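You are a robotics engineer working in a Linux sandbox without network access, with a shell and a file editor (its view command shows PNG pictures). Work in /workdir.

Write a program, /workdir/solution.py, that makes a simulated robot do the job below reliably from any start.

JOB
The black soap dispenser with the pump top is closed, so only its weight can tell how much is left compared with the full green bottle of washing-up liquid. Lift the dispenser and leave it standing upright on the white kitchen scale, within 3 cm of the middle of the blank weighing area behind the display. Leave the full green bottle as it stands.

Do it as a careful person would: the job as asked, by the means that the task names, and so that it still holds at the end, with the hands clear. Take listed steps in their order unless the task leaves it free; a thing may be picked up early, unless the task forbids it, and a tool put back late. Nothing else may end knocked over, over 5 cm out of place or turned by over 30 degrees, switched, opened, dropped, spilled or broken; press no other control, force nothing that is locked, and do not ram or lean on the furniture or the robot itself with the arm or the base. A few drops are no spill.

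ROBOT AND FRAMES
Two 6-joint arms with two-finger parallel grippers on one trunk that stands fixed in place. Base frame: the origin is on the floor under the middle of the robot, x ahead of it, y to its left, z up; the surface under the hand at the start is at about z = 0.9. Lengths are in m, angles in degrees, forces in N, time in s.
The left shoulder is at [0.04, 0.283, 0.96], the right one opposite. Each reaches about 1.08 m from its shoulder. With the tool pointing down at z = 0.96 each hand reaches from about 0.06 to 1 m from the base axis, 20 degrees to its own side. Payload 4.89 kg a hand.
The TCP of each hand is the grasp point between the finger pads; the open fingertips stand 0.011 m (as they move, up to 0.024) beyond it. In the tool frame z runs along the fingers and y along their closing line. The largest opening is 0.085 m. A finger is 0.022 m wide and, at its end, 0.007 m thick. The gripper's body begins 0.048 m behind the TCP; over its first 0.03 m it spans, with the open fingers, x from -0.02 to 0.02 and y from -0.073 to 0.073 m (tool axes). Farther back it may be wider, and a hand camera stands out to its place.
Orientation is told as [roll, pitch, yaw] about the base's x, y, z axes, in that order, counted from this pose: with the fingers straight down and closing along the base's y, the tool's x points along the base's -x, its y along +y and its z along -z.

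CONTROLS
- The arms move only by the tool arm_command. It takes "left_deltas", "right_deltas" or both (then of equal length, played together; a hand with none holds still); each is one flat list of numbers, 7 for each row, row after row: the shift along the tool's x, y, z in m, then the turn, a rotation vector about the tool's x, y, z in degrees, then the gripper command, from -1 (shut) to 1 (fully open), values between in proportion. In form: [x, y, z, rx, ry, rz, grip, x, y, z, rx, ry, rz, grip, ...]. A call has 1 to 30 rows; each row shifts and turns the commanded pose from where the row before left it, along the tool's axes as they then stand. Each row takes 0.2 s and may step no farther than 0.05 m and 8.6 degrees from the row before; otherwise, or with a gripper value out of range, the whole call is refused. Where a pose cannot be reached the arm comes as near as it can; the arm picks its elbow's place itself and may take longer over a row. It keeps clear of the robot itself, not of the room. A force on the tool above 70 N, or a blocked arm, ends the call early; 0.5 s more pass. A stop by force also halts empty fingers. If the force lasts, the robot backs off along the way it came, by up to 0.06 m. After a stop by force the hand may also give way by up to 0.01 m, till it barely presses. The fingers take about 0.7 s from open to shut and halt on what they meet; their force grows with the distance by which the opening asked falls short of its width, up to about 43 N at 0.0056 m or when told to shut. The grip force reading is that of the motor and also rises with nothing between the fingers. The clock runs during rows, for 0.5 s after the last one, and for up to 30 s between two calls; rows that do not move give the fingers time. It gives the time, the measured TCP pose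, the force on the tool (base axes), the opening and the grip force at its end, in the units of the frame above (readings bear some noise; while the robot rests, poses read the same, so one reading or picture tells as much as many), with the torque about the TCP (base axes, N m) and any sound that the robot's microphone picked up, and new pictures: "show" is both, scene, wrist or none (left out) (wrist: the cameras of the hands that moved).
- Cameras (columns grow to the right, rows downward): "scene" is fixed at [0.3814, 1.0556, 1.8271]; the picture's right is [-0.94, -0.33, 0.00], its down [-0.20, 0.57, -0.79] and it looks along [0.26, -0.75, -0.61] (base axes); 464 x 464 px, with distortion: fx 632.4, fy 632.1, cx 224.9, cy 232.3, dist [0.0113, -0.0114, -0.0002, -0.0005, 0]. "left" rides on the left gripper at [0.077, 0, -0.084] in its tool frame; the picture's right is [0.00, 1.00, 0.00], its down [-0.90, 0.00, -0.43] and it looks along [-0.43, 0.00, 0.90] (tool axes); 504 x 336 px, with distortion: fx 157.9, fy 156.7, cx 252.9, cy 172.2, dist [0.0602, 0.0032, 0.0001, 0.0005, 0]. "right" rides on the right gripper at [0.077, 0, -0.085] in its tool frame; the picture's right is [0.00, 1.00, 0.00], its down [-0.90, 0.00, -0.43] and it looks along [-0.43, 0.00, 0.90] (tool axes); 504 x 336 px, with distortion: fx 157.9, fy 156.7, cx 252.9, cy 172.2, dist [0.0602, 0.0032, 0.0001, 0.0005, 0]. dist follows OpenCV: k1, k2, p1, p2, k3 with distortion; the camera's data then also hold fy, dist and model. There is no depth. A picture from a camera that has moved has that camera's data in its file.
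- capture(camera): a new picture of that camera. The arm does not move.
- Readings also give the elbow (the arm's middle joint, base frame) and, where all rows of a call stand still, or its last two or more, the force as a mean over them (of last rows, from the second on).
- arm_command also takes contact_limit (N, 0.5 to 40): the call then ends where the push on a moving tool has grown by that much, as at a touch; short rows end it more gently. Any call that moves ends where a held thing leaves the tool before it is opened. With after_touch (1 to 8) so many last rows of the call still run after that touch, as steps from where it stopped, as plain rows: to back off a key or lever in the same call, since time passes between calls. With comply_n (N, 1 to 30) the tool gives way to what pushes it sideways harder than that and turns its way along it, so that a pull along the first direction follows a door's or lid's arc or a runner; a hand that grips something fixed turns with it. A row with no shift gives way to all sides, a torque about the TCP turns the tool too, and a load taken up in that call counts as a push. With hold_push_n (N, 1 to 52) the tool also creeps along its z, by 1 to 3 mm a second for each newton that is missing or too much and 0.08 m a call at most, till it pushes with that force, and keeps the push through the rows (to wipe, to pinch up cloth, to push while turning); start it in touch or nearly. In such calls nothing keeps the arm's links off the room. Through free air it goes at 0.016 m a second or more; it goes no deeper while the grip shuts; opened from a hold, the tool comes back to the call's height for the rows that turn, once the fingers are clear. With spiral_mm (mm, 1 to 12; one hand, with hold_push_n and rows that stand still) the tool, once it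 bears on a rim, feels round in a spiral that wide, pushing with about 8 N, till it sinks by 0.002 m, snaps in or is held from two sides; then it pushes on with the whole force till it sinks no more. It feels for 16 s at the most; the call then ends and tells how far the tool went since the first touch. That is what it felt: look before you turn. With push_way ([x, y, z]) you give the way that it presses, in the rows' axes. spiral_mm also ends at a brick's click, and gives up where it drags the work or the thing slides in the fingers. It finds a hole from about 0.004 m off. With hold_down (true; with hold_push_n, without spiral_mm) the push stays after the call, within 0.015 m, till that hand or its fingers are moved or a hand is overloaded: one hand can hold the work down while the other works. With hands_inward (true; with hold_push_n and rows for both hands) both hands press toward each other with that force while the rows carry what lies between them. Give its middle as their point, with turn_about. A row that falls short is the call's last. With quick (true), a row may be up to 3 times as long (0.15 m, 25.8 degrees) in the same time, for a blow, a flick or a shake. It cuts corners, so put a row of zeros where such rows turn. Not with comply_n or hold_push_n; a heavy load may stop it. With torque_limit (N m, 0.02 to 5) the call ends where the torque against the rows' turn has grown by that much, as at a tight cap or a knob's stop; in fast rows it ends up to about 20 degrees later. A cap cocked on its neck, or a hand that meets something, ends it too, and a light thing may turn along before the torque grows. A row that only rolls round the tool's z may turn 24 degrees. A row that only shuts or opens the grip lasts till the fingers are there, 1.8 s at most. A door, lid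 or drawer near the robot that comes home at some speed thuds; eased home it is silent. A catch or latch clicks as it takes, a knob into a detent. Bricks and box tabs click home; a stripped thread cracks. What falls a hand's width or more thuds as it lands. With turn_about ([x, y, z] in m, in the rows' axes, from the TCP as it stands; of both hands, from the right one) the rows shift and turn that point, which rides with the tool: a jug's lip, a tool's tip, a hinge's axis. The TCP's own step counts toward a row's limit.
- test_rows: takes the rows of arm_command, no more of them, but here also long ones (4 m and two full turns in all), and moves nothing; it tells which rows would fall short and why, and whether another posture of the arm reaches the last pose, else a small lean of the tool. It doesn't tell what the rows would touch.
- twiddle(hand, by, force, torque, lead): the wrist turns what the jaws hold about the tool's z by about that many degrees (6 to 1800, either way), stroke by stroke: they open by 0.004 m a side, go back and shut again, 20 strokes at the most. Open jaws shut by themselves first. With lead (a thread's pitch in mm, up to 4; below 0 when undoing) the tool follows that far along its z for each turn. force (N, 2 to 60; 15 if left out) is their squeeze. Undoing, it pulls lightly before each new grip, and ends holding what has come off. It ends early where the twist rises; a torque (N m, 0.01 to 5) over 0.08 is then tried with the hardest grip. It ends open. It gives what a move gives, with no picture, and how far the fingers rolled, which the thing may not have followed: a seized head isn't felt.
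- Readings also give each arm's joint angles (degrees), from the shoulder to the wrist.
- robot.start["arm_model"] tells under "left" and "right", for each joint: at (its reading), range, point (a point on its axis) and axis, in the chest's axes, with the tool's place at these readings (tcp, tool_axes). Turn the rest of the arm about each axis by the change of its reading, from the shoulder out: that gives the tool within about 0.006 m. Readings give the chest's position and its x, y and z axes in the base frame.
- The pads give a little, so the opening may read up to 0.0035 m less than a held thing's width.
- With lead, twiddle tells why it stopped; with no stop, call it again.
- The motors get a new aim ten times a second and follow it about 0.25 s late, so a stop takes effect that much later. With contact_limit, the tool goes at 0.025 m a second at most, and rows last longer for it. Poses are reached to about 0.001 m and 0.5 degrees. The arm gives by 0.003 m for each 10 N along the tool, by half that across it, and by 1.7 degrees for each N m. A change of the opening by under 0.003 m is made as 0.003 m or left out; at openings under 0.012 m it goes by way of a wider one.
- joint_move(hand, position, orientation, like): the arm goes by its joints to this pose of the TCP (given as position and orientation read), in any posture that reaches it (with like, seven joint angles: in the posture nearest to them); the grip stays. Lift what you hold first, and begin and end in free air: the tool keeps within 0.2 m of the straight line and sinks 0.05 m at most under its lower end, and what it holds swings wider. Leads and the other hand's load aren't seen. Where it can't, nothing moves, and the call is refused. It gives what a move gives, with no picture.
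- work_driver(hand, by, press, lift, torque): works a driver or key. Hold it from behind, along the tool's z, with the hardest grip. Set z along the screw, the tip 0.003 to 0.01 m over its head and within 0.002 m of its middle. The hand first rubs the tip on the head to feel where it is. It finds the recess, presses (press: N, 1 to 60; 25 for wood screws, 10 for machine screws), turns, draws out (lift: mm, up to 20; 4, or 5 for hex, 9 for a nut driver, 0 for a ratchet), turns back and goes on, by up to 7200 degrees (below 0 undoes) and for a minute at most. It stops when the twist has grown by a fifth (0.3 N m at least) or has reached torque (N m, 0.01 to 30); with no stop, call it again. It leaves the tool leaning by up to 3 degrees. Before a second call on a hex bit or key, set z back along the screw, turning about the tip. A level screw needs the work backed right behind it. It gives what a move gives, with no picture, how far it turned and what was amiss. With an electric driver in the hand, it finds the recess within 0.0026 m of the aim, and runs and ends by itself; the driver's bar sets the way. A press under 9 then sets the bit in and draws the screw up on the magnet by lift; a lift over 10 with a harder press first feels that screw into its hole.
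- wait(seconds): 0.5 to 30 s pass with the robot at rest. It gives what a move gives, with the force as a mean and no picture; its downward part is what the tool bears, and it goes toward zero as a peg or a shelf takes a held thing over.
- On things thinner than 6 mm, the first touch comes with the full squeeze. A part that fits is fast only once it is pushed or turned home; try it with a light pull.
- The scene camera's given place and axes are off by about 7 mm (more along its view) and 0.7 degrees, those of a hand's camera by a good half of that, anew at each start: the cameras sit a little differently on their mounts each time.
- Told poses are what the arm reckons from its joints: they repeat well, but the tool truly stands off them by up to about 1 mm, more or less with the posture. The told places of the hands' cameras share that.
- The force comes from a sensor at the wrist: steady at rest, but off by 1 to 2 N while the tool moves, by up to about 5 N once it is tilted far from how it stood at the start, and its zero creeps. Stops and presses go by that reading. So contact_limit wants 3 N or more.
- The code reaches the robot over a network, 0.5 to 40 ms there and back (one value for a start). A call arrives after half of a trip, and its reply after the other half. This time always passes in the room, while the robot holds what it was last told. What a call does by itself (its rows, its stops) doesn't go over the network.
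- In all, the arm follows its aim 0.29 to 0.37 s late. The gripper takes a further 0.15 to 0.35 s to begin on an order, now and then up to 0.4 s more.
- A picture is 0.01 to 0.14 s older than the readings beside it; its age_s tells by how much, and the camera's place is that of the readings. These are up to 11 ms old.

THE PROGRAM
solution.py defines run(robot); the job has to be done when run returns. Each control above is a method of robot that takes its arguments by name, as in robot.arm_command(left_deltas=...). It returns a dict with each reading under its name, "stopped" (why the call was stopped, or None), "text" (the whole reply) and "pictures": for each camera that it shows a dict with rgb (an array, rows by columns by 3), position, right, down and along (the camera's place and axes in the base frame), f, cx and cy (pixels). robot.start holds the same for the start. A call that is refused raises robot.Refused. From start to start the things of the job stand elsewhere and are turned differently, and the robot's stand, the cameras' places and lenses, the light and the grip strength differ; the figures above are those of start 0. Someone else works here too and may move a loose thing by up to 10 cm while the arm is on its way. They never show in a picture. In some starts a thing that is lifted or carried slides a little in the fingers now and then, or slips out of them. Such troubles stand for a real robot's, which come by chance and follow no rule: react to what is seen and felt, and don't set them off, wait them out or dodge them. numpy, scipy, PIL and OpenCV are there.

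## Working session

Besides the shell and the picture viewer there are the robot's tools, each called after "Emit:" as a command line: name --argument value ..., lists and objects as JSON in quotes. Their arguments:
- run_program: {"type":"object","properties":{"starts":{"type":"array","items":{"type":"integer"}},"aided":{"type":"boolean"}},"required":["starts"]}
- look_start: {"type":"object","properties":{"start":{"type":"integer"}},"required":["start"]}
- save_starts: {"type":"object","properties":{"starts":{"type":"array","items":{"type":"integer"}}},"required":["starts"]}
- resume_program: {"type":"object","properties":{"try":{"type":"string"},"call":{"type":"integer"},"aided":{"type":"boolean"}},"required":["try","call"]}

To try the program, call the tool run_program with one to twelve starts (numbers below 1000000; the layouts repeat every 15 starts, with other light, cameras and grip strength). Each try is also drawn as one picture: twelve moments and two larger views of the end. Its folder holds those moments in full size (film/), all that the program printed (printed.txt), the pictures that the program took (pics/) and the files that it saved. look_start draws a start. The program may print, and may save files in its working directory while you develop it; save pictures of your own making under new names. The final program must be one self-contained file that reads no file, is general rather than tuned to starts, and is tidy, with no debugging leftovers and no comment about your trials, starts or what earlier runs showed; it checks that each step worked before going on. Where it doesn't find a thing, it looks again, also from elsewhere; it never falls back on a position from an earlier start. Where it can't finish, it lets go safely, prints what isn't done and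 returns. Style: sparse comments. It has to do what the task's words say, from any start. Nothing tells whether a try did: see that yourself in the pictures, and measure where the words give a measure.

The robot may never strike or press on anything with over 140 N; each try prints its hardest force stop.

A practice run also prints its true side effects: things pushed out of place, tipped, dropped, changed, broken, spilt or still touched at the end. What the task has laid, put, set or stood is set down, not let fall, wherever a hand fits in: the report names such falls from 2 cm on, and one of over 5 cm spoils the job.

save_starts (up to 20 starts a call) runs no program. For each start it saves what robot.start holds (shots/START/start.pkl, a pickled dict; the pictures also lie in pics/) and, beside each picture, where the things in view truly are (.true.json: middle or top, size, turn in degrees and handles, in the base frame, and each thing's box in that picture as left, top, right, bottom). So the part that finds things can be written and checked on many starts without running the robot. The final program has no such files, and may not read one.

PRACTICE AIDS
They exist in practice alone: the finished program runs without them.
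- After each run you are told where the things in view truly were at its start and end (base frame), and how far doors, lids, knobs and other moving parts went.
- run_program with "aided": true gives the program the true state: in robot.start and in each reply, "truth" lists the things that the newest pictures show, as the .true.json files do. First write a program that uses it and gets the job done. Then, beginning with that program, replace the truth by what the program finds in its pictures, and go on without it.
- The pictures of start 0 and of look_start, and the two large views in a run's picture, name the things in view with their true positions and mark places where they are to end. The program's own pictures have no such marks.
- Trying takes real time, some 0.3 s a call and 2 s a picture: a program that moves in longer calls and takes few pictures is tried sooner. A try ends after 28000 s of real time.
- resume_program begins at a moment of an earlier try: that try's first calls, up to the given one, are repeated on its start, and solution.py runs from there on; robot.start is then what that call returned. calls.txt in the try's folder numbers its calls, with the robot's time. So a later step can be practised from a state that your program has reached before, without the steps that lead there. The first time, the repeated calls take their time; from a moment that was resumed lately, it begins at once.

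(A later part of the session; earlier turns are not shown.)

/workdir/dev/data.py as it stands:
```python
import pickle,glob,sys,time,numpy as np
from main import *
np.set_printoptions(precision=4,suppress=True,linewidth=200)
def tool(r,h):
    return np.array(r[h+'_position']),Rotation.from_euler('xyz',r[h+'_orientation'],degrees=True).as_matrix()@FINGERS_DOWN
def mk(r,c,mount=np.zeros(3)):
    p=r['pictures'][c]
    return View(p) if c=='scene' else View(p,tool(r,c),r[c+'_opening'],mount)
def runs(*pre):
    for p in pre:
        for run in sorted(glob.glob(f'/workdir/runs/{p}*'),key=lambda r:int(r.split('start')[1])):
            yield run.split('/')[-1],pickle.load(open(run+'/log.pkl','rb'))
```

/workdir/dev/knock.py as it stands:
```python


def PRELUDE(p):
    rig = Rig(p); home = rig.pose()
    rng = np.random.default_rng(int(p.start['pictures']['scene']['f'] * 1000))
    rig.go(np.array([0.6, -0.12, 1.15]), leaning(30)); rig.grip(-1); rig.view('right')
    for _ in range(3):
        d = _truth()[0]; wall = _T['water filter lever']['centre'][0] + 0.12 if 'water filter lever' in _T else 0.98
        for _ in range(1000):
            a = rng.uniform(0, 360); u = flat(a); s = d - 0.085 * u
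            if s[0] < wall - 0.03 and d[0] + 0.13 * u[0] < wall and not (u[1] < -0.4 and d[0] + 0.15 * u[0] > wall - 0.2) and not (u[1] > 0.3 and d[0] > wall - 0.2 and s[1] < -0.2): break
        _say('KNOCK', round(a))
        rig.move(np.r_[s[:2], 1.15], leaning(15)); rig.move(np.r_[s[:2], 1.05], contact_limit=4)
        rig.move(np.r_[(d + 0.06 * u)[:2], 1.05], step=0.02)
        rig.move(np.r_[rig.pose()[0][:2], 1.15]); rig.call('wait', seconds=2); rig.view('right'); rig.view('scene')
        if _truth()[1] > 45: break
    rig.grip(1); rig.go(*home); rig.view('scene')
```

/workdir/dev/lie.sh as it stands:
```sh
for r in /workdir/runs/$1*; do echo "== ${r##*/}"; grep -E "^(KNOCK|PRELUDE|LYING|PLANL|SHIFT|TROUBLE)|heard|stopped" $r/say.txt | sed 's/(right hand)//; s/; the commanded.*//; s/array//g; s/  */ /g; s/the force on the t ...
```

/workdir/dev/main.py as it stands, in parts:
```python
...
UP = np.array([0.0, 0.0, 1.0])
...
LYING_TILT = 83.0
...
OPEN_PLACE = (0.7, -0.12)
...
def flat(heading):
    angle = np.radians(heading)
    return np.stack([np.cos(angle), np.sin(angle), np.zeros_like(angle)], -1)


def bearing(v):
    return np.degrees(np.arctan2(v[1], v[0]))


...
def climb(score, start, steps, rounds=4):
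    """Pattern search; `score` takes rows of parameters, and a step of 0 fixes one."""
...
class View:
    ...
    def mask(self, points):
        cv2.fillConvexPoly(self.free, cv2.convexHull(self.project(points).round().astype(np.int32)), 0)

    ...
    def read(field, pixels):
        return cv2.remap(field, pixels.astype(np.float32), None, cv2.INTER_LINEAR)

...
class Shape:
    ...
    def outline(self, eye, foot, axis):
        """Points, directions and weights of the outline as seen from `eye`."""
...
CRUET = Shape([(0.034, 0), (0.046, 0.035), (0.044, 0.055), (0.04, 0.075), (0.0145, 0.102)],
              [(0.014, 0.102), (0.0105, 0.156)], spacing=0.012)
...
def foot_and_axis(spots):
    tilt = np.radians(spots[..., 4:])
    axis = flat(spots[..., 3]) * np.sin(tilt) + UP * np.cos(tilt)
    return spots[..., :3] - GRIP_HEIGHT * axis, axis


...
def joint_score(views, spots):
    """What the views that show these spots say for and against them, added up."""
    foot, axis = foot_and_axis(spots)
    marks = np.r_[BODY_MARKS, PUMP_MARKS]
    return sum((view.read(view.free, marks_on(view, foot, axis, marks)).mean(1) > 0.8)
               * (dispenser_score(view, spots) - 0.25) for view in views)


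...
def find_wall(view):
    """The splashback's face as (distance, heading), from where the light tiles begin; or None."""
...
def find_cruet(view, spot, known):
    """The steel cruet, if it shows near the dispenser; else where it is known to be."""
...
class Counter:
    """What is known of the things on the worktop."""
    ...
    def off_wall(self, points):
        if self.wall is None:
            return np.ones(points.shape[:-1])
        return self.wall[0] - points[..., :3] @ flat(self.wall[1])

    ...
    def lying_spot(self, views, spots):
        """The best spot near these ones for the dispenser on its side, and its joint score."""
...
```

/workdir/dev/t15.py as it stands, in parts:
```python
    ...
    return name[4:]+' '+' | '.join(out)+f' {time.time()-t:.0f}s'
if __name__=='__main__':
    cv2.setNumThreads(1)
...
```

```bash
cd /workdir; cp dev/main.py dev/main_v2.py; cp dev/main_v1.py solution.py; bash dev/lie.sh 013 20
```

```text
== 013_start10
KNOCK 154
PRELUDE done (([0.794, 0.013, 0.936]), 83)
LYING [ 0.7902 0.0199 0.937 131.25 83. ] 1.32 err [1. 2. 0.] true [0.794 0.013 0.936] tilt 83
LYING [ 0.7902 0.0195 0.937 131.25 83. ] 2.05 err [1. 1. 0.] true [0.794 0.013 0.936] tilt 83
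PLANL [ 0.7902 0.0195 0.937 131.25 83. ] (([0.7897, 0.0201, 0.9388]), ([ 0.2576, -0.2938, -0.9205]), (0.085, True)) cruet [ 0.9346 -0.2036 0.9 ] [0.931, -0.204, 0.977]
SHIFT (([ 0.7049, -0.1269, 0.986 ]), True)
 arm_c 126.1 [0.7047, -0.1276, 0.9747] F [-2.1, -0.5, -0.7] op 0.0733 [19, 31, 0, 112, 201, 106, 10] stopped in row 9 : touch
 arm_c 182.3 [0.6567, 0.1689, 0.9883] F [-2.8, -2.0, 1.6] op 0.0729 [42, 40, 0, 78, 23, -112, 3] stopped in row 8 : touch
== 013_start13
KNOCK 152
KNOCK 66
KNOCK 113
PRELUDE done (([ 0.922, -0.007, 0.936]), 83)
LYING [ 0.9264 0.0013 0.937 81.25 83. ] 1.0 err [3. 1. 0.] true [ 0.922 -0.007 0.936] tilt 83
LYING [ 0.9254 0.0013 0.937 81.25 83. ] 1.7 err [2. 1. 0.] true [ 0.922 -0.007 0.936] tilt 83
PLANL [ 0.9254 0.0013 0.937 81.25 83. ] (([0.9326, 0.0532, 0.9453]), ([ 0.4189, 0.0482, -0.9067]), (0.048, False)) cruet [ 0.8842 -0.2537 0.9 ] [0.883, -0.254, 0.977]
SHIFT (([ 0.7854, -0.032 , 0.9508]), False)
 arm_c 120.1 [0.7852, -0.0321, 0.9459] F [0.7, 0.6, -0.7] op 0.0275 [19, 39, 0, 76, 140, 92, 110] stopped in row 5 : touch
LYING [ 0.7872 -0.0857 0.937 91.25 83. ] 0.77 err [0. 0. 1.] true [ 0.787 -0.093 0.935] tilt 83
LYING [ 0.7872 -0.0847 0.937 91.25 83. ] 1.4 err [0. 1. 1.] true [ 0.787 -0.093 0.935] tilt 83
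PLANL [ 0.7872 -0.0847 0.937 91.25 83. ] (([ 0.7868, -0.084 , 0.9388]), ([ 0.1886, -0.389 , -0.9017]), (0.085, True)) cruet [ 0.8842 -0.2537 0.9 ] [0.883, -0.254, 0.977]
SHIFT (([ 0.6914, -0.1385, 0.986 ]), True)
 arm_c 188.8 [0.6912, -0.1384, 0.9714] F [0.0, 0.3, -2.1] op 0.0736 [18, 30, 0, 115, 203, 106, 10] stopped in row 10 : touch
TROUBLE grasp the dispenser is not where it was
 arm_c 246.3 [0.6041, 0.1166, 0.9866] F [1.6, 1.9, -0.4] op 0.0733 [41, 31, 0, 93, 29, -111, 2] stopped in row 8 : touch
== 013_start14
KNOCK 295
PRELUDE done (([ 0.835, -0.158, 0.936]), 83)
TROUBLE plan there is no free way in reach
LYING [ 0.8397 -0.1641 0.937 310. 83. ] 0.58 err [ 0. -1. 0.] true [ 0.835 -0.158 0.936] tilt 83
LYING [ 0.8388 -0.1647 0.937 310. 83. ] 1.07 err [-1. -1. 0.] true [ 0.835 -0.158 0.936] tilt 83
PLANL [ 0.8388 -0.1647 0.937 310. 83. ] (([ 0.8725, -0.2048, 0.9454]), ([ 0.0783, -0.0934, -0.9925]), (0.048, False)) cruet [ 0.9103 -0.2865 0.9 ] [0.915, -0.287, 0.977]
SHIFT (([ 0.7085, -0.1611, 0.951 ]), False)
 arm_c 112.3 [0.7082, -0.1607, 0.9494] F [0.1, -0.2, -2.7] op 0.0272 [13, 32, 0, 77, 107, 97, 103] stopped in row 3 : touch
LYING [ 0.7038 -0.1081 0.937 270. 83. ] 1.24 err [-2. -0. 0.] true [ 0.706 -0.101 0.936] tilt 83
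LYING [ 0.7038 -0.1091 0.937 270. 83. ] 2.03 err [-2. -1. 0.] true [ 0.706 -0.101 0.936] tilt 83
PLANL [ 0.7038 -0.1091 0.937 270. 83. ] (([ 0.7038, -0.1099, 0.9388]), ([ 0. , 0.3907, -0.9205]), (0.085, True)) cruet [ 0.9103 -0.2865 0.9 ] [0.915, -0.287, 0.977]
SHIFT (([ 0.6944, -0.1272, 0.986 ]), True)
 arm_c 175.4 [0.6946, -0.1267, 0.9704] F [0.9, 2.1, -1.8] op 0.0732 [20, 31, 0, 114, 203, 107, 10] stopped in row 11 : touch
 arm_c 220.9 [0.6404, 0.0885, 0.9862] F [2.6, 1.9, -1.1] op 0.0732 [38, 32, 0, 91, 29, -112, 1] stopped in row 8 : touch
== 013_start2
KNOCK 202
PRELUDE done (([ 0.72 , -0.183, 0.936]), 83)
LYING [ 0.715 -0.1888 0.937 243.75 83. ] 0.92 err [-2. 0. 0.] true [ 0.72 -0.183 0.936] tilt 83
LYING [ 0.715 -0.1888 0.937 243.75 83. ] 1.62 err [-2. 0. 0.] true [ 0.72 -0.183 0.936] tilt 83
PLANL [ 0.715 -0.1888 0.937 243.75 83. ] (([ 0.7147, -0.1895, 0.9388]), ([ 0.1728, 0.3504, -0.9205]), (0.085, True)) cruet [ 0.8626 -0.1577 0.9 ] [0.865, -0.157, 0.977]
SHIFT (([ 0.6999, -0.1311, 0.986 ]), True)
 arm_c 108.0 [0.7, -0.1314, 0.9719] F [1.6, -3.2, -4.9] op 0.0732 [19, 31, 0, 113, 202, 106, 10] stopped in row 10 : touch
 arm_c 162.3 [0.5914, 0.2167, 0.9864] F [3.5, -4.7, -5.9] op 0.0732 [47, 39, 0, 80, 24, -112, 1] stopped in row 7 : touch
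== 013_start7
KNOCK 186
PRELUDE done (([ 0.681, -0.068, 0.936]), 83)
LYING [ 0.6729 -0.0697 0.937 195. 83. ] 0.81 err [-1. 0. 0.] true [ 0.681 -0.068 0.936] tilt 83
LYING [ 0.6729 -0.0697 0.937 195. 83. ] 1.59 err [-1. 0. 0.] true [ 0.681 -0.068 0.936] tilt 83
PLANL [ 0.6729 -0.0697 0.937 195. 83. ] (([ 0.6223, -0.0833, 0.9454]), ([-0.1177, -0.0315, -0.9925]), (0.048, False)) cruet [ 0.9619 -0.1563 0.9 ] [0.965, -0.154, 0.977]
SHIFT (([ 0.6179, -0.1024, 0.9499]), False)
 arm_c 100.8 [0.6176, -0.103, 0.9449] F [0.6, 0.1, 0.6] op 0.0276 [19, 27, 0, 85, 106, 94, -36] stopped in row 5 : touch
LYING [ 0.6437 -0.0583 0.937 233.75 83. ] 0.76 err [-2. -1. 0.] true [ 0.65 -0.052 0.936] tilt 83
LYING [ 0.6437 -0.0581 0.937 233.75 83. ] 1.81 err [-2. -1. 0.] true [ 0.65 -0.052 0.936] tilt 83
PLANL [ 0.6437 -0.0581 0.937 233.75 83. ] (([ 0.6432, -0.0588, 0.9388]), ([ 0.231 , 0.3151, -0.9205]), (0.085, True)) cruet [ 0.9619 -0.1563 0.9 ] [0.965, -0.154, 0.977]
SHIFT (([ 0.6278, -0.1177, 0.986 ]), True)
 arm_c 166.5 [0.6285, -0.1175, 0.9723] F [1.5, 1.5, -2.1] op 0.0728 [23, 26, 0, 122, 206, 110, 12] stopped in row 10 : touch
 arm_c 214.3 [0.689, 0.223, 0.9858] F [-0.4, 0.5, -0.4] op 0.0732 [43, 48, 0, 63, 16, -112, 1] stopped in row 9 : touch
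```

```bash
cd /workdir/dev; cat main.py wrap.py knock.py > ../solution.py
```

```text
(no output)
```

Emit:
run_program --starts '[300,301,304,306,308,309,311,312]' --aided true

```text
start 300: the program ran to its end; ended at 290 s after 218 calls; force stops 0; side effects: none; picture: runs/014_start300/film.png
truly, at the start (base frame, m): soap dispenser middle [0.948, -0.128, 0.961], turned -154.0 degrees; kitchen scale pan top [0.638, 0.107, 0.918], turned -90.0 degrees; washing-up liquid middle [0.597, 0.414, 1.012], turned -67.0 degrees; kitchen scale middle [0.62, 0.107, 0.909], turned -90.0 degrees; kitchen scale tare button middle [0.534, 0.052, 0.919], slid to -0.0 (shut 0.0, open 0.002); serving spoon middle [0.724, 0.583, 1.066], turned -118.0 degrees; nylon turner middle [0.707, 0.613, 1.035], turned -179.0 degrees
truly, at the end (base frame, m): soap dispenser middle [0.643, 0.111, 0.979], turned -102.0 degrees; kitchen scale pan top [0.638, 0.107, 0.918], turned -90.0 degrees; washing-up liquid middle [0.597, 0.414, 1.012], turned -67.0 degrees; soap pump middle [0.632, 0.113, 1.072], slid to -0.0 (shut 0.0, open 0.018); kitchen scale tare button middle [0.534, 0.052, 0.919], slid to -0.0 (shut 0.0, open 0.002); kitchen scale middle [0.62, 0.107, 0.909], turned -90.0 degrees; serving spoon middle [0.724, 0.583, 1.066], turned -118.0 degrees
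truly, parts that move: kitchen scale tare button slides from 0 (shut) to 2 (open) mm: -0 at the start, -0 to -0 on the way, -0 at the end; soap pump slides from 0 (shut) to 18 (open) mm: -0 at the start, -0 to -0 on the way, -0 at the end; water filter lever turns from 0 (shut) to 80 (open) degrees: 0 at the start, 0 to 0 on the way, 0 at the end; wide top drawer slides from 0 (shut) to 400 (open) mm: 0 at the start, 0 to 0 on the way, 0 at the end; tap lever turns from 0 (shut) to 28 (open) degrees: -0 at the start, -0 to -0 on the way, -0 at the end; tap temperature collar turns from 0 (shut) to 60 (open) degrees: 0 at the start, 0 to 0 on the way, 0 at the end
Looking again: the dispenser is not where it was.
The dispenser stands on the middle of the scale's weighing area.

start 301: the program ran to its end; ended at 108 s after 100 calls; force stops 0; side effects: none; picture: runs/014_start301/film.png
truly, at the start (base frame, m): soap dispenser middle [0.932, -0.128, 0.961], turned 112.0 degrees; kitchen scale pan top [0.638, 0.089, 0.918], turned -90.0 degrees; washing-up liquid middle [0.607, 0.463, 1.012], turned 119.0 degrees; kitchen scale middle [0.62, 0.089, 0.909], turned -90.0 degrees; kitchen scale tare button middle [0.534, 0.034, 0.919], slid to -0.0 (shut 0.0, open 0.002)
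truly, at the end (base frame, m): soap dispenser middle [0.64, 0.091, 0.979], turned 163.0 degrees; kitchen scale pan top [0.638, 0.089, 0.918], turned -90.0 degrees; washing-up liquid middle [0.607, 0.463, 1.012], turned 119.0 degrees; soap pump middle [0.643, 0.102, 1.072], slid to -0.0 (shut 0.0, open 0.018); kitchen scale tare button middle [0.534, 0.034, 0.919], slid to -0.0 (shut 0.0, open 0.002); kitchen scale middle [0.62, 0.089, 0.909], turned -90.0 degrees
truly, parts that move: kitchen scale tare button slides from 0 (shut) to 2 (open) mm: -0 at the start, -0 to -0 on the way, -0 at the end; soap pump slides from 0 (shut) to 18 (open) mm: -0 at the start, -0 to -0 on the way, -0 at the end; water filter lever turns from 0 (shut) to 80 (open) degrees: 0 at the start, 0 to 0 on the way, 0 at the end; tap temperature collar turns from 0 (shut) to 60 (open) degrees: 0 at the start, 0 to 0 on the way, 0 at the end; tap lever turns from 0 (shut) to 28 (open) degrees: -0 at the start, -0 to -0 on the way, -0 at the end; wide top drawer slides from 0 (shut) to 400 (open) mm: 0 at the start, 0 to 0 on the way, 0 at the end
The dispenser stands on the middle of the scale's weighing area.

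start 304: the program ran to its end; ended at 184 s after 148 calls; force stops 0; side effects: none; picture: runs/014_start304/film.png
truly, at the start (base frame, m): soap dispenser middle [0.908, -0.075, 0.961], turned 125.0 degrees; kitchen scale pan top [0.688, 0.186, 0.918], turned -90.0 degrees; washing-up liquid middle [0.682, 0.361, 1.012], turned -14.0 degrees; kitchen scale tare button middle [0.584, 0.131, 0.919], slid to -0.0 (shut 0.0, open 0.002); kitchen scale middle [0.67, 0.186, 0.909], turned -90.0 degrees
truly, at the end (base frame, m): soap dispenser middle [0.691, 0.184, 0.979], turned 82.0 degrees; kitchen scale pan top [0.688, 0.186, 0.918], turned -90.0 degrees; washing-up liquid middle [0.682, 0.361, 1.012], turned -14.0 degrees; soap pump middle [0.702, 0.182, 1.072], slid to -0.0 (shut 0.0, open 0.018); kitchen scale tare button middle [0.584, 0.131, 0.919], slid to -0.0 (shut 0.0, open 0.002); kitchen scale middle [0.67, 0.186, 0.909], turned -90.0 degrees
truly, parts that move: kitchen scale tare button slides from 0 (shut) to 2 (open) mm: -0 at the start, -0 to -0 on the way, -0 at the end; soap pump slides from 0 (shut) to 18 (open) mm: -0 at the start, -0 to -0 on the way, -0 at the end; water filter lever turns from 0 (shut) to 80 (open) degrees: 0 at the start, 0 to 0 on the way, 0 at the end; wide top drawer slides from 0 (shut) to 400 (open) mm: 0 at the start, 0 to 0 on the way, 0 at the end
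The dispenser stands on the middle of the scale's weighing area.

start 306: the program ran to its end; ended at 199 s after 173 calls; force stops 0; side effects: none; picture: runs/014_start306/film.png
truly, at the start (base frame, m): soap dispenser middle [0.899, -0.151, 0.961], turned -108.0 degrees; kitchen scale pan top [0.604, 0.07, 0.918], turned -90.0 degrees; washing-up liquid middle [0.61, 0.353, 1.012], turned -32.0 degrees; kitchen scale middle [0.586, 0.07, 0.909], turned -90.0 degrees; kitchen scale tare button middle [0.5, 0.015, 0.919], slid to -0.0 (shut 0.0, open 0.002); water filter lever middle [0.901, -0.44, 1.183], turned to 0.0 degrees (shut 0.0, open 80.0)
truly, at the end (base frame, m): soap dispenser middle [0.608, 0.073, 0.979], turned -174.0 degrees; kitchen scale pan top [0.604, 0.07, 0.918], turned -90.0 degrees; washing-up liquid middle [0.61, 0.353, 1.012], turned -32.0 degrees; soap pump middle [0.607, 0.084, 1.072], slid to -0.0 (shut 0.0, open 0.018); kitchen scale tare button middle [0.5, 0.015, 0.919], slid to -0.0 (shut 0.0, open 0.002); kitchen scale middle [0.586, 0.07, 0.909], turned -90.0 degrees; serving spoon middle [0.724, 0.582, 1.066], turned -119.0 degrees
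truly, parts that move: kitchen scale tare button slides from 0 (shut) to 2 (open) mm: -0 at the start, -0 to -0 on the way, -0 at the end; water filter lever turns from 0 (shut) to 80 (open) degrees: 0 at the start, 0 to 0 on the way, 0 at the end; soap pump slides from 0 (shut) to 18 (open) mm: -0 at the start, -0 to -0 on the way, -0 at the end; wide top drawer slides from 0 (shut) to 400 (open) mm: 0 at the start, 0 to 0 on the way, 0 at the end
Looking again: the dispenser is not where it was.
Looking again: the dispenser has slid in the fingers.
The dispenser stands on the middle of the scale's weighing area.

start 308: the program ran to its end; ended at 278 s after 214 calls; force stops 0; side effects: none; picture: runs/014_start308/film.png
truly, at the start (base frame, m): soap dispenser middle [0.864, -0.028, 0.961], turned -70.0 degrees; kitchen scale pan top [0.588, 0.238, 0.918], turned -90.0 degrees; washing-up liquid middle [0.54, 0.435, 1.012], turned -126.0 degrees; kitchen scale middle [0.57, 0.238, 0.909], turned -90.0 degrees; kitchen scale tare button middle [0.484, 0.183, 0.919], slid to -0.0 (shut 0.0, open 0.002); serving spoon middle [0.674, 0.683, 1.066], turned -118.0 degrees; soap pump middle [0.854, -0.032, 1.054], slid to -0.0 (shut 0.0, open 0.018)
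truly, at the end (base frame, m): soap dispenser middle [0.59, 0.238, 0.979], turned -160.0 degrees; kitchen scale pan top [0.588, 0.238, 0.918], turned -90.0 degrees; washing-up liquid middle [0.54, 0.435, 1.012], turned -126.0 degrees; soap pump middle [0.586, 0.248, 1.072], slid to -0.0 (shut 0.0, open 0.018); kitchen scale tare button middle [0.484, 0.183, 0.919], slid to -0.0 (shut 0.0, open 0.002); kitchen scale middle [0.57, 0.238, 0.909], turned -90.0 degrees
truly, parts that move: kitchen scale tare button slides from 0 (shut) to 2 (open) mm: -0 at the start, -0 to -0 on the way, -0 at the end; soap pump slides from 0 (shut) to 18 (open) mm: -0 at the start, -0 to -0 on the way, -0 at the end; water filter lever turns from 0 (shut) to 80 (open) degrees: 0 at the start, 0 to 0 on the way, 0 at the end; tap lever turns from 0 (shut) to 28 (open) degrees: -0 at the start, -0 to -0 on the way, -0 at the end; tap temperature collar turns from 0 (shut) to 60 (open) degrees: 0 at the start, 0 to 0 on the way, 0 at the end; wide top drawer slides from 0 (shut) to 400 (open) mm: 0 at the start, 0 to 0 on the way, 0 at the end
Looking again: the right hand did not arrive: stopped in row 3 (right hand): the force on the tool changed by as much as was asked; the commanded pose now lies on the row's line, as far along as the tool got.
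The dispenser stands on the middle of the scale's weighing area.

start 309: the program ran to its end; ended at 1184 s after 688 calls; force stops 0; side effects: soap dispenser tipped; picture: runs/014_start309/film.png
truly, at the start (base frame, m): soap dispenser middle [0.911, -0.133, 0.961], turned -136.0 degrees; kitchen scale pan top [0.653, 0.07, 0.918], turned -90.0 degrees; washing-up liquid middle [0.672, 0.295, 1.012], turned 117.0 degrees; kitchen scale tare button middle [0.549, 0.015, 0.919], slid to -0.0 (shut 0.0, open 0.002); kitchen scale middle [0.635, 0.07, 0.909], turned -90.0 degrees
truly, at the end (base frame, m): soap dispenser middle [0.995, -0.123, 0.944], turned -107.0 degrees; kitchen scale pan top [0.653, 0.07, 0.918], turned -90.0 degrees; washing-up liquid middle [0.672, 0.295, 1.012], turned 117.0 degrees; kitchen scale tare button middle [0.549, 0.015, 0.919], slid to -0.0 (shut 0.0, open 0.002); kitchen scale middle [0.635, 0.07, 0.909], turned -90.0 degrees
truly, parts that move: kitchen scale tare button slides from 0 (shut) to 2 (open) mm: -0 at the start, -0 to -0 on the way, -0 at the end; soap pump slides from 0 (shut) to 18 (open) mm: -0 at the start, -0 to -0 on the way, -0 at the end; water filter lever turns from 0 (shut) to 80 (open) degrees: 0 at the start, 0 to 0 on the way, 0 at the end
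Looking again: the dispenser was not found.
Looking again: the dispenser was not found.
Looking again: the fingers missed the lying dispenser.
Looking again: the fingers missed the lying dispenser.
Looking again: the dispenser was not found.
Looking again: the dispenser was not found.
Looking again: the fingers missed the lying dispenser.
Looking again: the dispenser was not found.
Looking again: the fingers missed the lying dispenser.
Looking again: the dispenser was not found.
Looking again: the fingers missed the lying dispenser.
Looking again: the dispenser was not found.
Looking again: the fingers missed the lying dispenser.
Looking again: the fingers missed the lying dispenser.
Looking again: the fingers missed the lying dispenser.
Looking again: the fingers missed the lying dispenser.
Looking again: the dispenser was not found.
Looking again: the fingers missed the lying dispenser.
Looking again: the fingers missed the lying dispenser.
Looking again: the fingers missed the lying dispenser.
Looking again: the dispenser was not found.
Looking again: the fingers missed the lying dispenser.
Looking again: the fingers missed the lying dispenser.
Looking again: the fingers missed the lying dispenser.
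Looking again: the dispenser was not found.
Not done: the dispenser is not known to stand on the scale; no attempt left it there.

start 311: the program ran to its end; ended at 178 s after 143 calls; force stops 0; side effects: none; picture: runs/014_start311/film.png
truly, at the start (base frame, m): soap dispenser middle [0.864, -0.084, 0.961], turned -70.0 degrees; kitchen scale pan top [0.588, 0.182, 0.918], turned -90.0 degrees; washing-up liquid middle [0.548, 0.376, 1.012], turned 168.0 degrees; kitchen scale middle [0.57, 0.182, 0.909], turned -90.0 degrees; kitchen scale tare button middle [0.484, 0.127, 0.919], slid to -0.0 (shut 0.0, open 0.002); soap pump middle [0.854, -0.088, 1.054], slid to -0.0 (shut 0.0, open 0.018)
truly, at the end (base frame, m): soap dispenser middle [0.59, 0.186, 0.979], turned 173.0 degrees; washing-up liquid middle [0.548, 0.376, 1.012], turned 168.0 degrees; soap pump middle [0.592, 0.197, 1.072], slid to -0.0 (shut 0.0, open 0.018); kitchen scale tare button middle [0.484, 0.127, 0.919], slid to -0.0 (shut 0.0, open 0.002); kitchen scale middle [0.57, 0.182, 0.909], turned -90.0 degrees; serving spoon middle [0.674, 0.633, 1.066], turned -118.0 degrees
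truly, parts that move: kitchen scale tare button slides from 0 (shut) to 2 (open) mm: -0 at the start, -0 to -0 on the way, -0 at the end; soap pump slides from 0 (shut) to 18 (open) mm: -0 at the start, -0 to -0 on the way, -0 at the end; water filter lever turns from 0 (shut) to 80 (open) degrees: 0 at the start, 0 to 0 on the way, 0 at the end; wide top drawer slides from 0 (shut) to 400 (open) mm: 0 at the start, 0 to 0 on the way, 0 at the end
Looking again: the dispenser is not where it was.
The dispenser stands on the middle of the scale's weighing area.

start 312: the program ran to its end; ended at 95 s after 104 calls; force stops 0; side effects: something was spilt; picture: runs/014_start312/film.png
truly, at the start (base frame, m): soap dispenser middle [0.982, -0.2, 0.961], turned -32.0 degrees; kitchen scale pan top [0.638, 0.039, 0.918], turned -90.0 degrees; washing-up liquid middle [0.631, 0.418, 1.012], turned 162.0 degrees; kitchen scale middle [0.62, 0.039, 0.909], turned -90.0 degrees; kitchen scale tare button middle [0.534, -0.016, 0.919], slid to -0.0 (shut 0.0, open 0.002); water filter lever middle [0.901, -0.44, 1.183], turned to 0.0 degrees (shut 0.0, open 80.0)
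truly, at the end (base frame, m): soap dispenser middle [0.643, 0.037, 0.979], turned -6.0 degrees; kitchen scale pan top [0.638, 0.039, 0.918], turned -90.0 degrees; washing-up liquid middle [0.631, 0.418, 1.012], turned 162.0 degrees; soap pump middle [0.642, 0.026, 1.072], slid to -0.0 (shut 0.0, open 0.018); kitchen scale tare button middle [0.534, -0.016, 0.919], slid to -0.0 (shut 0.0, open 0.002); kitchen scale middle [0.62, 0.039, 0.909], turned -90.0 degrees
truly, parts that move: kitchen scale tare button slides from 0 (shut) to 2 (open) mm: -0 at the start, -0 to -0 on the way, -0 at the end; water filter lever turns from 0 (shut) to 80 (open) degrees: 0 at the start, 0 to 0 on the way, 0 at the end; soap pump slides from 0 (shut) to 18 (open) mm: -0 at the start, -0 to 9 on the way, -0 at the end; tap temperature collar turns from 0 (shut) to 60 (open) degrees: 0 at the start, 0 to 0 on the way, 0 at the end; tap lever turns from 0 (shut) to 28 (open) degrees: -0 at the start, -0 to -0 on the way, -0 at the end; wide top drawer slides from 0 (shut) to 400 (open) mm: 0 at the start, 0 to 0 on the way, 0 at the end
The dispenser stands on the middle of the scale's weighing area.
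```

```bash
cd /workdir; cp dev/main_v1.py solution.py; grep -H "PRELUDE" runs/014*/say.txt | cut -c10-; echo; sed -n 1,24p runs/014_start312/say.txt | sed 's/(right hand)//; s/; the commanded.*//; s/  */ /g; s/the force on the tool changed by as much as was asked/touch/' | cut -c1-140; grep -c stopped runs/014_start312/say.txt; grep -E "stopped|HOLD" runs/014_start312/say.txt | cut -c1-120 | tail -14; bash dev/lie.sh 014_start309 16;  bash dev/lie.sh 014_start308 16
```

```text
start300/say.txt:PRELUDE done (array([ 0.95 , -0.03 ,  0.936]), 83)
start301/say.txt:PRELUDE done (array([ 0.971, -0.184,  0.961]), 0)
start304/say.txt:PRELUDE done (array([ 0.896, -0.001,  0.936]), 83)
start306/say.txt:PRELUDE done (array([ 0.908, -0.088,  0.936]), 83)
start308/say.txt:PRELUDE done (array([0.83 , 0.108, 0.936]), 83)
start309/say.txt:PRELUDE done (array([ 0.995, -0.117,  0.944]), 74)
start311/say.txt:PRELUDE done (array([ 0.792, -0.072,  0.936]), 83)
start312/say.txt:PRELUDE done (array([ 0.982, -0.2  ,  0.961]), 0)

 arm_c 1.6 [0.6, -0.1201, 1.1495] F [-1.0, -0.4, 0.3] op 0.0852 [21, 4, 0, 97, 128, 100, 18] 
 arm_c 3.4 [0.6001, -0.1202, 1.1501] F [-0.7, -0.5, 0.1] op 0.0 [21, 3, 0, 97, 129, 100, 18] 
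KNOCK 353
 arm_c 6.0 [0.8979, -0.1891, 1.1493] F [-0.6, 0.0, 0.2] op 0.0 [7, 52, 0, 19, 85, 92, 7] 
 arm_c 10.6 [0.8972, -0.1901, 1.0495] F [-0.6, -0.1, 0.1] op 0.0 [7, 46, 0, 43, 104, 92, 7] 
 arm_c 12.0 [0.9616, -0.1978, 1.0493] F [-1.2, -0.2, 0.6] op 0.0 [6, 67, 0, 3, 85, 91, 6] 
 arm_c 12.8 [0.9595, -0.1984, 1.0596] F [-1.4, 0.0, -0.1] op 0.0 [6, 66, 0, 3, 85, 91, 6] 
KNOCK 61
 arm_c 16.6 [0.9479, -0.2434, 1.1118] F [-0.4, 0.1, 0.1] op 0.0 [3, 64, 0, 1, 80, 90, 3] 
 arm_c 18.9 [0.9445, -0.259, 1.0824] F [-0.9, -0.8, 1.1] op 0.0 [2, 54, 0, 24, 94, 90, 2] stopped in row 2 : touch
 arm_c 20.1 [0.9607, -0.2291, 1.0868] F [-4.7, -7.2, 23.3] op 0.0 [4, 65, 0, 3, 84, 91, 3] 
 arm_c 20.9 [0.9591, -0.2291, 1.0915] F [-3.4, -4.3, 15.5] op 0.0 [4, 65, 0, 2, 83, 91, 4] 
KNOCK 66
 arm_c 24.2 [0.9576, -0.2346, 1.0939] F [-1.2, -2.1, 5.5] op 0.0 [3, 65, 0, 1, 82, 91, 3] 
 arm_c 25.5 [0.9572, -0.2408, 1.0898] F [-0.5, -0.2, 0.5] op 0.0 [3, 62, 0, 9, 86, 90, 3] stopped in row 1 : touch
 arm_c 26.5 [0.9612, -0.2313, 1.086] F [-0.6, -0.5, 0.1] op 0.0 [4, 66, 0, 1, 83, 91, 3] 
 arm_c 27.3 [0.9598, -0.2314, 1.0906] F [-0.5, -0.5, -0.5] op 0.0 [4, 65, 0, 1, 83, 90, 3] 
 arm_c 31.6 [0.9599, -0.2314, 1.0907] F [-0.7, -0.4, -0.1] op 0.0847 [4, 65, 0, 1, 83, 90, 3] 
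 arm_c 34.8 [0.5023, -0.2465, 1.1935] F [0.4, -0.1, 0.1] op 0.0847 [5, -5, 0, 87, 83, 90, 5] 
PRELUDE done (array([ 0.982, -0.2 , 0.961]), 0)
survey
 arm_c 39.8 [0.4804, -0.12, 1.1704] F [0.4, 0.2, 0.0] op 0.0847 [20, 1, 0, 85, 86, 90, 20] 
 joint 44.7 [0.4802, -0.1205, 1.1201] F [-0.9, -0.1, 0.4] op 0.0847 [35, -1, 0, 105, -11, -123, 14] 
 arm_c 45.5 [0.4802, -0.1195, 1.1201] F [-1.0, -0.6, 0.3] op 0.0847 [35, -1, 0, 104, -11, -123, 14] 
3
HOLD [-2.  1.  3.  0.  1.] err [-1. -1. -1.] true [ 0.982 -0.201  0.961] tilt 0 [0.76]
HOLD [-3.  0.  6. -1.  2.] err [ 2. -1. -3.] true [ 0.983 -0.2    0.98 ] tilt 0 [0.71]
HOLD [-1.  0.  3.  2.  2.] err [-1.  0. -1.] true [ 0.949 -0.177  0.982] tilt 1 [0.83]
HOLD [-2.  0.  3. -1.  1.] err [-1. -0. -2.] true [ 0.915 -0.152  0.979] tilt 1 [0.81]
HOLD [-1.  0.  3.  0.  1.] err [-2. -0. -0.] true [ 0.881 -0.129  0.98 ] tilt 0 [0.84]
HOLD [-1.  0.  3.  0.  1.] err [-2. -1. -1.] true [ 0.848 -0.105  0.98 ] tilt 0 [0.8]
HOLD [0. 0. 2. 4. 2.] err [-2. -0.  0.] true [ 0.814 -0.081  0.979] tilt 0 [0.78]
HOLD [0. 0. 2. 3. 1.] err [-1. -0.  0.] true [ 0.814 -0.081  0.997] tilt 0 [0.77]
HOLD [0. 0. 2. 3. 1.] err [-1.  0. -0.] true [ 0.779 -0.057  0.997] tilt 1 [0.78]
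HOLD [0. 0. 2. 3. 2.] err [-2. -0.  0.] true [ 0.745 -0.034  0.997] tilt 0 [0.83]
HOLD [0. 0. 2. 3. 1.] err [-3. -0.  0.] true [ 0.711 -0.01   0.997] tilt 1 [0.75]
HOLD [0. 0. 2. 2. 0.] err [-2. -1.  0.] true [0.677 0.014 0.996] tilt 0 [0.69]
HOLD [1. 0. 2. 2. 1.] err [-2. -0.  1.] true [0.643 0.038 0.997] tilt 0 [0.66]
   arm_c 87.5 [0.6396, 0.037, 0.9865] F [-0.4, -0.3, -2.3] op 0.0737 [35, 29, 0, 98, 32, -112, 1] stopped in row 7 (righ
== 014_start309
KNOCK 174
KNOCK 153
KNOCK 11
PRELUDE done (([ 0.995, -0.117, 0.944]), 74)
LYING [ 1.0271 -0.1178 0.937 183.75 83. ] 0.56 err [39. -0. -8.] true [ 0.995 -0.117 0.944] tilt 74
LYING [ 1.0322 -0.0584 0.937 242.5 83. ] 0.66 err [40. 65. -8.] true [ 0.995 -0.117 0.944] tilt 74
TROUBLE scan the dispenser was not found
LYING [ 1.0315 -0.1143 0.937 183.75 83. ] 0.57 err [43. 3. -8.] true [ 0.995 -0.117 0.944] tilt 74
LYING [ 1.0323 -0.0679 0.937 236.25 83. ] 0.56 err [41. 55. -8.] true [ 0.995 -0.117 0.944] tilt 74
TROUBLE scan the dispenser was not found
LYING [ 1.0275 -0.1172 0.937 183.75 83. ] 0.56 err [39. 0. -8.] true [ 0.995 -0.117 0.944] tilt 74
LYING [ 1.0318 -0.0585 0.937 242.5 83. ] 0.72 err [40. 65. -8.] true [ 0.995 -0.117 0.944] tilt 74
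PLANL [ 1.0318 -0.0585 0.937 242.5 83. ] (([ 1.0305, -0.0587, 0.9385]), ([ 0.6412, 0.1294, -0.7563]), (0.085, True)) cruet [ 0.9282 -0.3059 0.9 ] [0.93, -0.304, 0.977]
TROUBLE shift_lying the fingers missed the lying dispenser
LYING [ 1.0309 -0.1172 0.937 183.75 83. ] 0.57 err [43. 1. -8.] true [ 0.995 -0.118 0.944] tilt 74
LYING [ 1.0335 -0.0575 0.937 243.75 83. ] 0.72 err [42. 67. -8.] true [ 0.995 -0.118 0.944] tilt 74
== 014_start308
KNOCK 146
KNOCK 19
PRELUDE done (([0.83 , 0.108, 0.936]), 83)
LYING [ 0.8227 0.1247 0.937 71.25 83. ] 0.68 err [-10. 10. 0.] true [0.83 0.108 0.936] tilt 83
LYING [ 0.8227 0.1247 0.937 71.25 83. ] 1.3 err [-10. 10. 0.] true [0.83 0.108 0.936] tilt 83
PLANL [ 0.8227 0.1247 0.937 71.25 83. ] (([0.8224, 0.124 , 0.9389]), ([ 0.1204, 0.3547, -0.9272]), (0.085, False)) cruet [ 0.8671 -0.135 0.9 ] [0.865, -0.136, 0.977]
 arm_c 97.9 [0.819, 0.1148, 0.9651] F [0.1, -0.4, -0.6] op 0.0851 [22, 58, 0, 36, 108, 73, 133] stopped in row 3 : touch
TROUBLE shift_lying the right hand did not arrive: stopped in row 3 : touch
LYING [ 0.8339 0.1197 0.937 86.25 83. ] 0.63 err [3. 5. 1.] true [0.83 0.108 0.935] tilt 83
LYING [ 0.8339 0.1187 0.937 86.25 83. ] 1.32 err [3. 4. 1.] true [0.83 0.108 0.935] tilt 83
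PLANL [ 0.8339 0.1187 0.937 86.25 83. ] (([0.8365, 0.171 , 0.9453]), ([ 0.4131, 0.0845, -0.9067]), (0.048, False)) cruet [ 0.8671 -0.135 0.9 ] [0.865, -0.136, 0.977]
SHIFT (([0.7516, 0.0235, 0.9504]), False)
 arm_c 153.3 [0.7518, 0.0232, 0.9455] F [-0.1, 2.4, 1.8] op 0.0275 [24, 39, 0, 77, 140, 94, 115] stopped in row 5 : touch
LYING [ 0.7514 -0.0318 0.937 88.75 83. ] 0.85 err [0. 1. 1.] true [ 0.751 -0.04 0.935] tilt 83
LYING [ 0.7518 -0.0313 0.937 88.75 83. ] 1.45 err [1. 2. 1.] true [ 0.751 -0.04 0.935] tilt 83
PLANL [ 0.7518 -0.0313 0.937 88.75 83. ] (([ 0.7511, -0.0304, 0.9387]), ([ 0.3434, -0.4074, -0.8462]), (0.085, True)) cruet [ 0.8671 -0.135 0.9 ] [0.865, -0.136, 0.977]
```

```bash
cd /workdir/dev; python3 - <<'E'
from data import *
for name,log in runs('014_start309'):
    L=[(r,T) for tag,r,T in log if tag=='view_from_above']
    print(L[0][1]['soap dispenser'],L[0][1]['soap pump'])
    ims=[(255*(L[i][0]['pictures']['right']['rgb']/255.)**0.7).astype(np.uint8) for i in (0,1)]
cv2.imwrite('v.png',np.hstack(ims)[:,:,::-1])
E
```

```text
{'name': 'soap dispenser', 'centre': [0.995, -0.117, 0.944], 'size': [0.074, 0.074, 0.122], 'yaw': -117.0, 'tilt': 74, 'foot_top_z': [0.881, 1.006]} {'name': 'soap pump', 'centre': [1.08, -0.09, 0.973], 'handles': [[1.093, -0.098, 0.973]], 'moves': 'slides', 'axis': [-0.94, -0.18, -0.28], 'now': -0.0, 'shut_open': [0.0, 0.018]}
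```

View /workdir/dev/v.png

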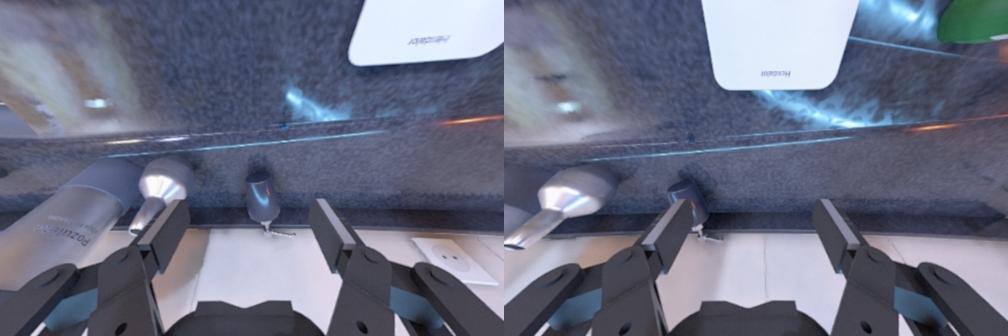

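```bash
cd /workdir/dev; cat > t16.py <<'E'
from data import *
from multiprocessing import Pool
def sets(pre):
    for name,log in runs(*pre):
        say=open('/workdir/runs/'+name+'/say.txt').read()
        mount=np.array([float(x) for x in say.split('MOUNT [')[1].split(']')[0].split()])
        sv=[r for tag,r,T in log if tag=='survey' and 'right' in r['pictures']]
        wall=find_wall(mk(sv[0],'right',mount))
        L=[(r,T) for tag,r,T in log if tag=='view_from_above']
        for i in range(0,min(len(L),12 if '309' in name else 6),6): yield name,mount,wall,[r for r,T in L[i:i+6]],L[i+3][1]
def lift(rows):
    rows=rows.copy(); rows[...,2]+=0.001*np.maximum(0,LYING_TILT-rows[...,4]); return rows
def job(a):
    name,mount,wall,rs,T=a
    views=[mk(r,'right',mount) for r in rs]
    c=Counter(); c.wall=wall; s=T['kitchen scale']; c.scale=np.r_[s['centre'][:2],s['yaw']+90]
    cr=find_cruet(views[0],OPEN_PLACE,None)
    if cr is not None:
        for v in views: v.mask(CRUET.outline(v.eye,cr[None],UP)[0][0])
    spots=[s for v in views[:4] for s in c.spots(v,lying=True)]
    d=np.array(T['soap dispenser']['centre']); out=[]
    def rep(s,val):
        f,ax=foot_and_axis(s); return f"{val:.2f} e{np.linalg.norm(f+0.061*ax-d)*1e3:.0f} h{s[3]:.0f} t{s[4]:.0f}"
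    def fit(vs,starts):
        s,v=max((climb(lambda r:joint_score(vs,lift(r))-(c.off_wall(r)<0.03)-(r[:,4]>84),s,(0.004,0.004,0,5,4),3) for s in starts),key=lambda x:x[1]); return lift(s),v
    out.append(rep(*c.lying_spot(views[:4],spots)))
    out.append(rep(*fit(views[:4],spots)))
    h=bearing(np.array(T['soap pump']['centre'])-d); tr=np.r_[(d+0.007*flat(h))[:2],0.937,h,T['soap dispenser']['tilt']]
    out.append('truth4 '+rep(*fit(views[:4],[tr]))); out.append('truth6 '+rep(*fit(views,[tr])))
    return name[4:]+' '+' | '.join(out)
if __name__=='__main__':
    cv2.setNumThreads(1)
    with Pool(2) as p:
        for l in p.imap(job,list(sets(sys.argv[1:]))): print(l)
E
OMP_NUM_THREADS=1 python3 t16.py 014 013
```

```text
start300 0.97 e2 h100 t83 | 1.05 e2 h101 t81 | truth4 1.04 e3 h101 t81 | truth6 1.95 e3 h101 t81
start304 0.98 e6 h109 t83 | 1.21 e3 h111 t80 | truth4 1.20 e4 h112 t79 | truth6 1.93 e3 h111 t80
start306 0.96 e1 h91 t83 | 1.00 e2 h92 t81 | truth4 1.00 e2 h93 t81 | truth6 1.66 e2 h93 t82
start308 0.68 e14 h71 t83 | 0.83 e16 h74 t80 | truth4 0.81 e4 h86 t80 | truth6 1.48 e4 h86 t80
start309 0.56 e40 h184 t83 | 0.79 e40 h184 t79 | truth4 0.49 e23 h10 t64 | truth6 0.97 e8 h11 t71
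start309 0.56 e44 h184 t83 | 0.81 e38 h182 t78 | truth4 0.47 e11 h10 t69 | truth6 1.05 e7 h11 t71
start311 1.51 e2 h155 t83 | 1.51 e2 h155 t83 | truth4 1.51 e2 h156 t83 | truth6 2.42 e2 h156 t83
start2 0.92 e2 h244 t83 | 0.95 e2 h244 t82 | truth4 0.93 e2 h-116 t82 | truth6 1.65 e1 h-116 t84
start7 0.81 e1 h195 t83 | 0.81 e1 h195 t83 | truth4 0.80 e1 h-165 t83 | truth6 1.58 e1 h-165 t83
start10 1.32 e2 h131 t83 | 1.44 e2 h132 t81 | truth4 1.42 e2 h133 t81 | truth6 2.16 e2 h133 t81
start13 1.00 e4 h81 t83 | 1.09 e2 h84 t81 | truth4 1.10 e3 h84 t81 | truth6 1.92 e3 h85 t80
start14 0.58 e1 h310 t83 | 0.58 e1 h310 t82 | truth4 0.59 e1 h-50 t82 | truth6 1.08 e2 h-50 t82
```

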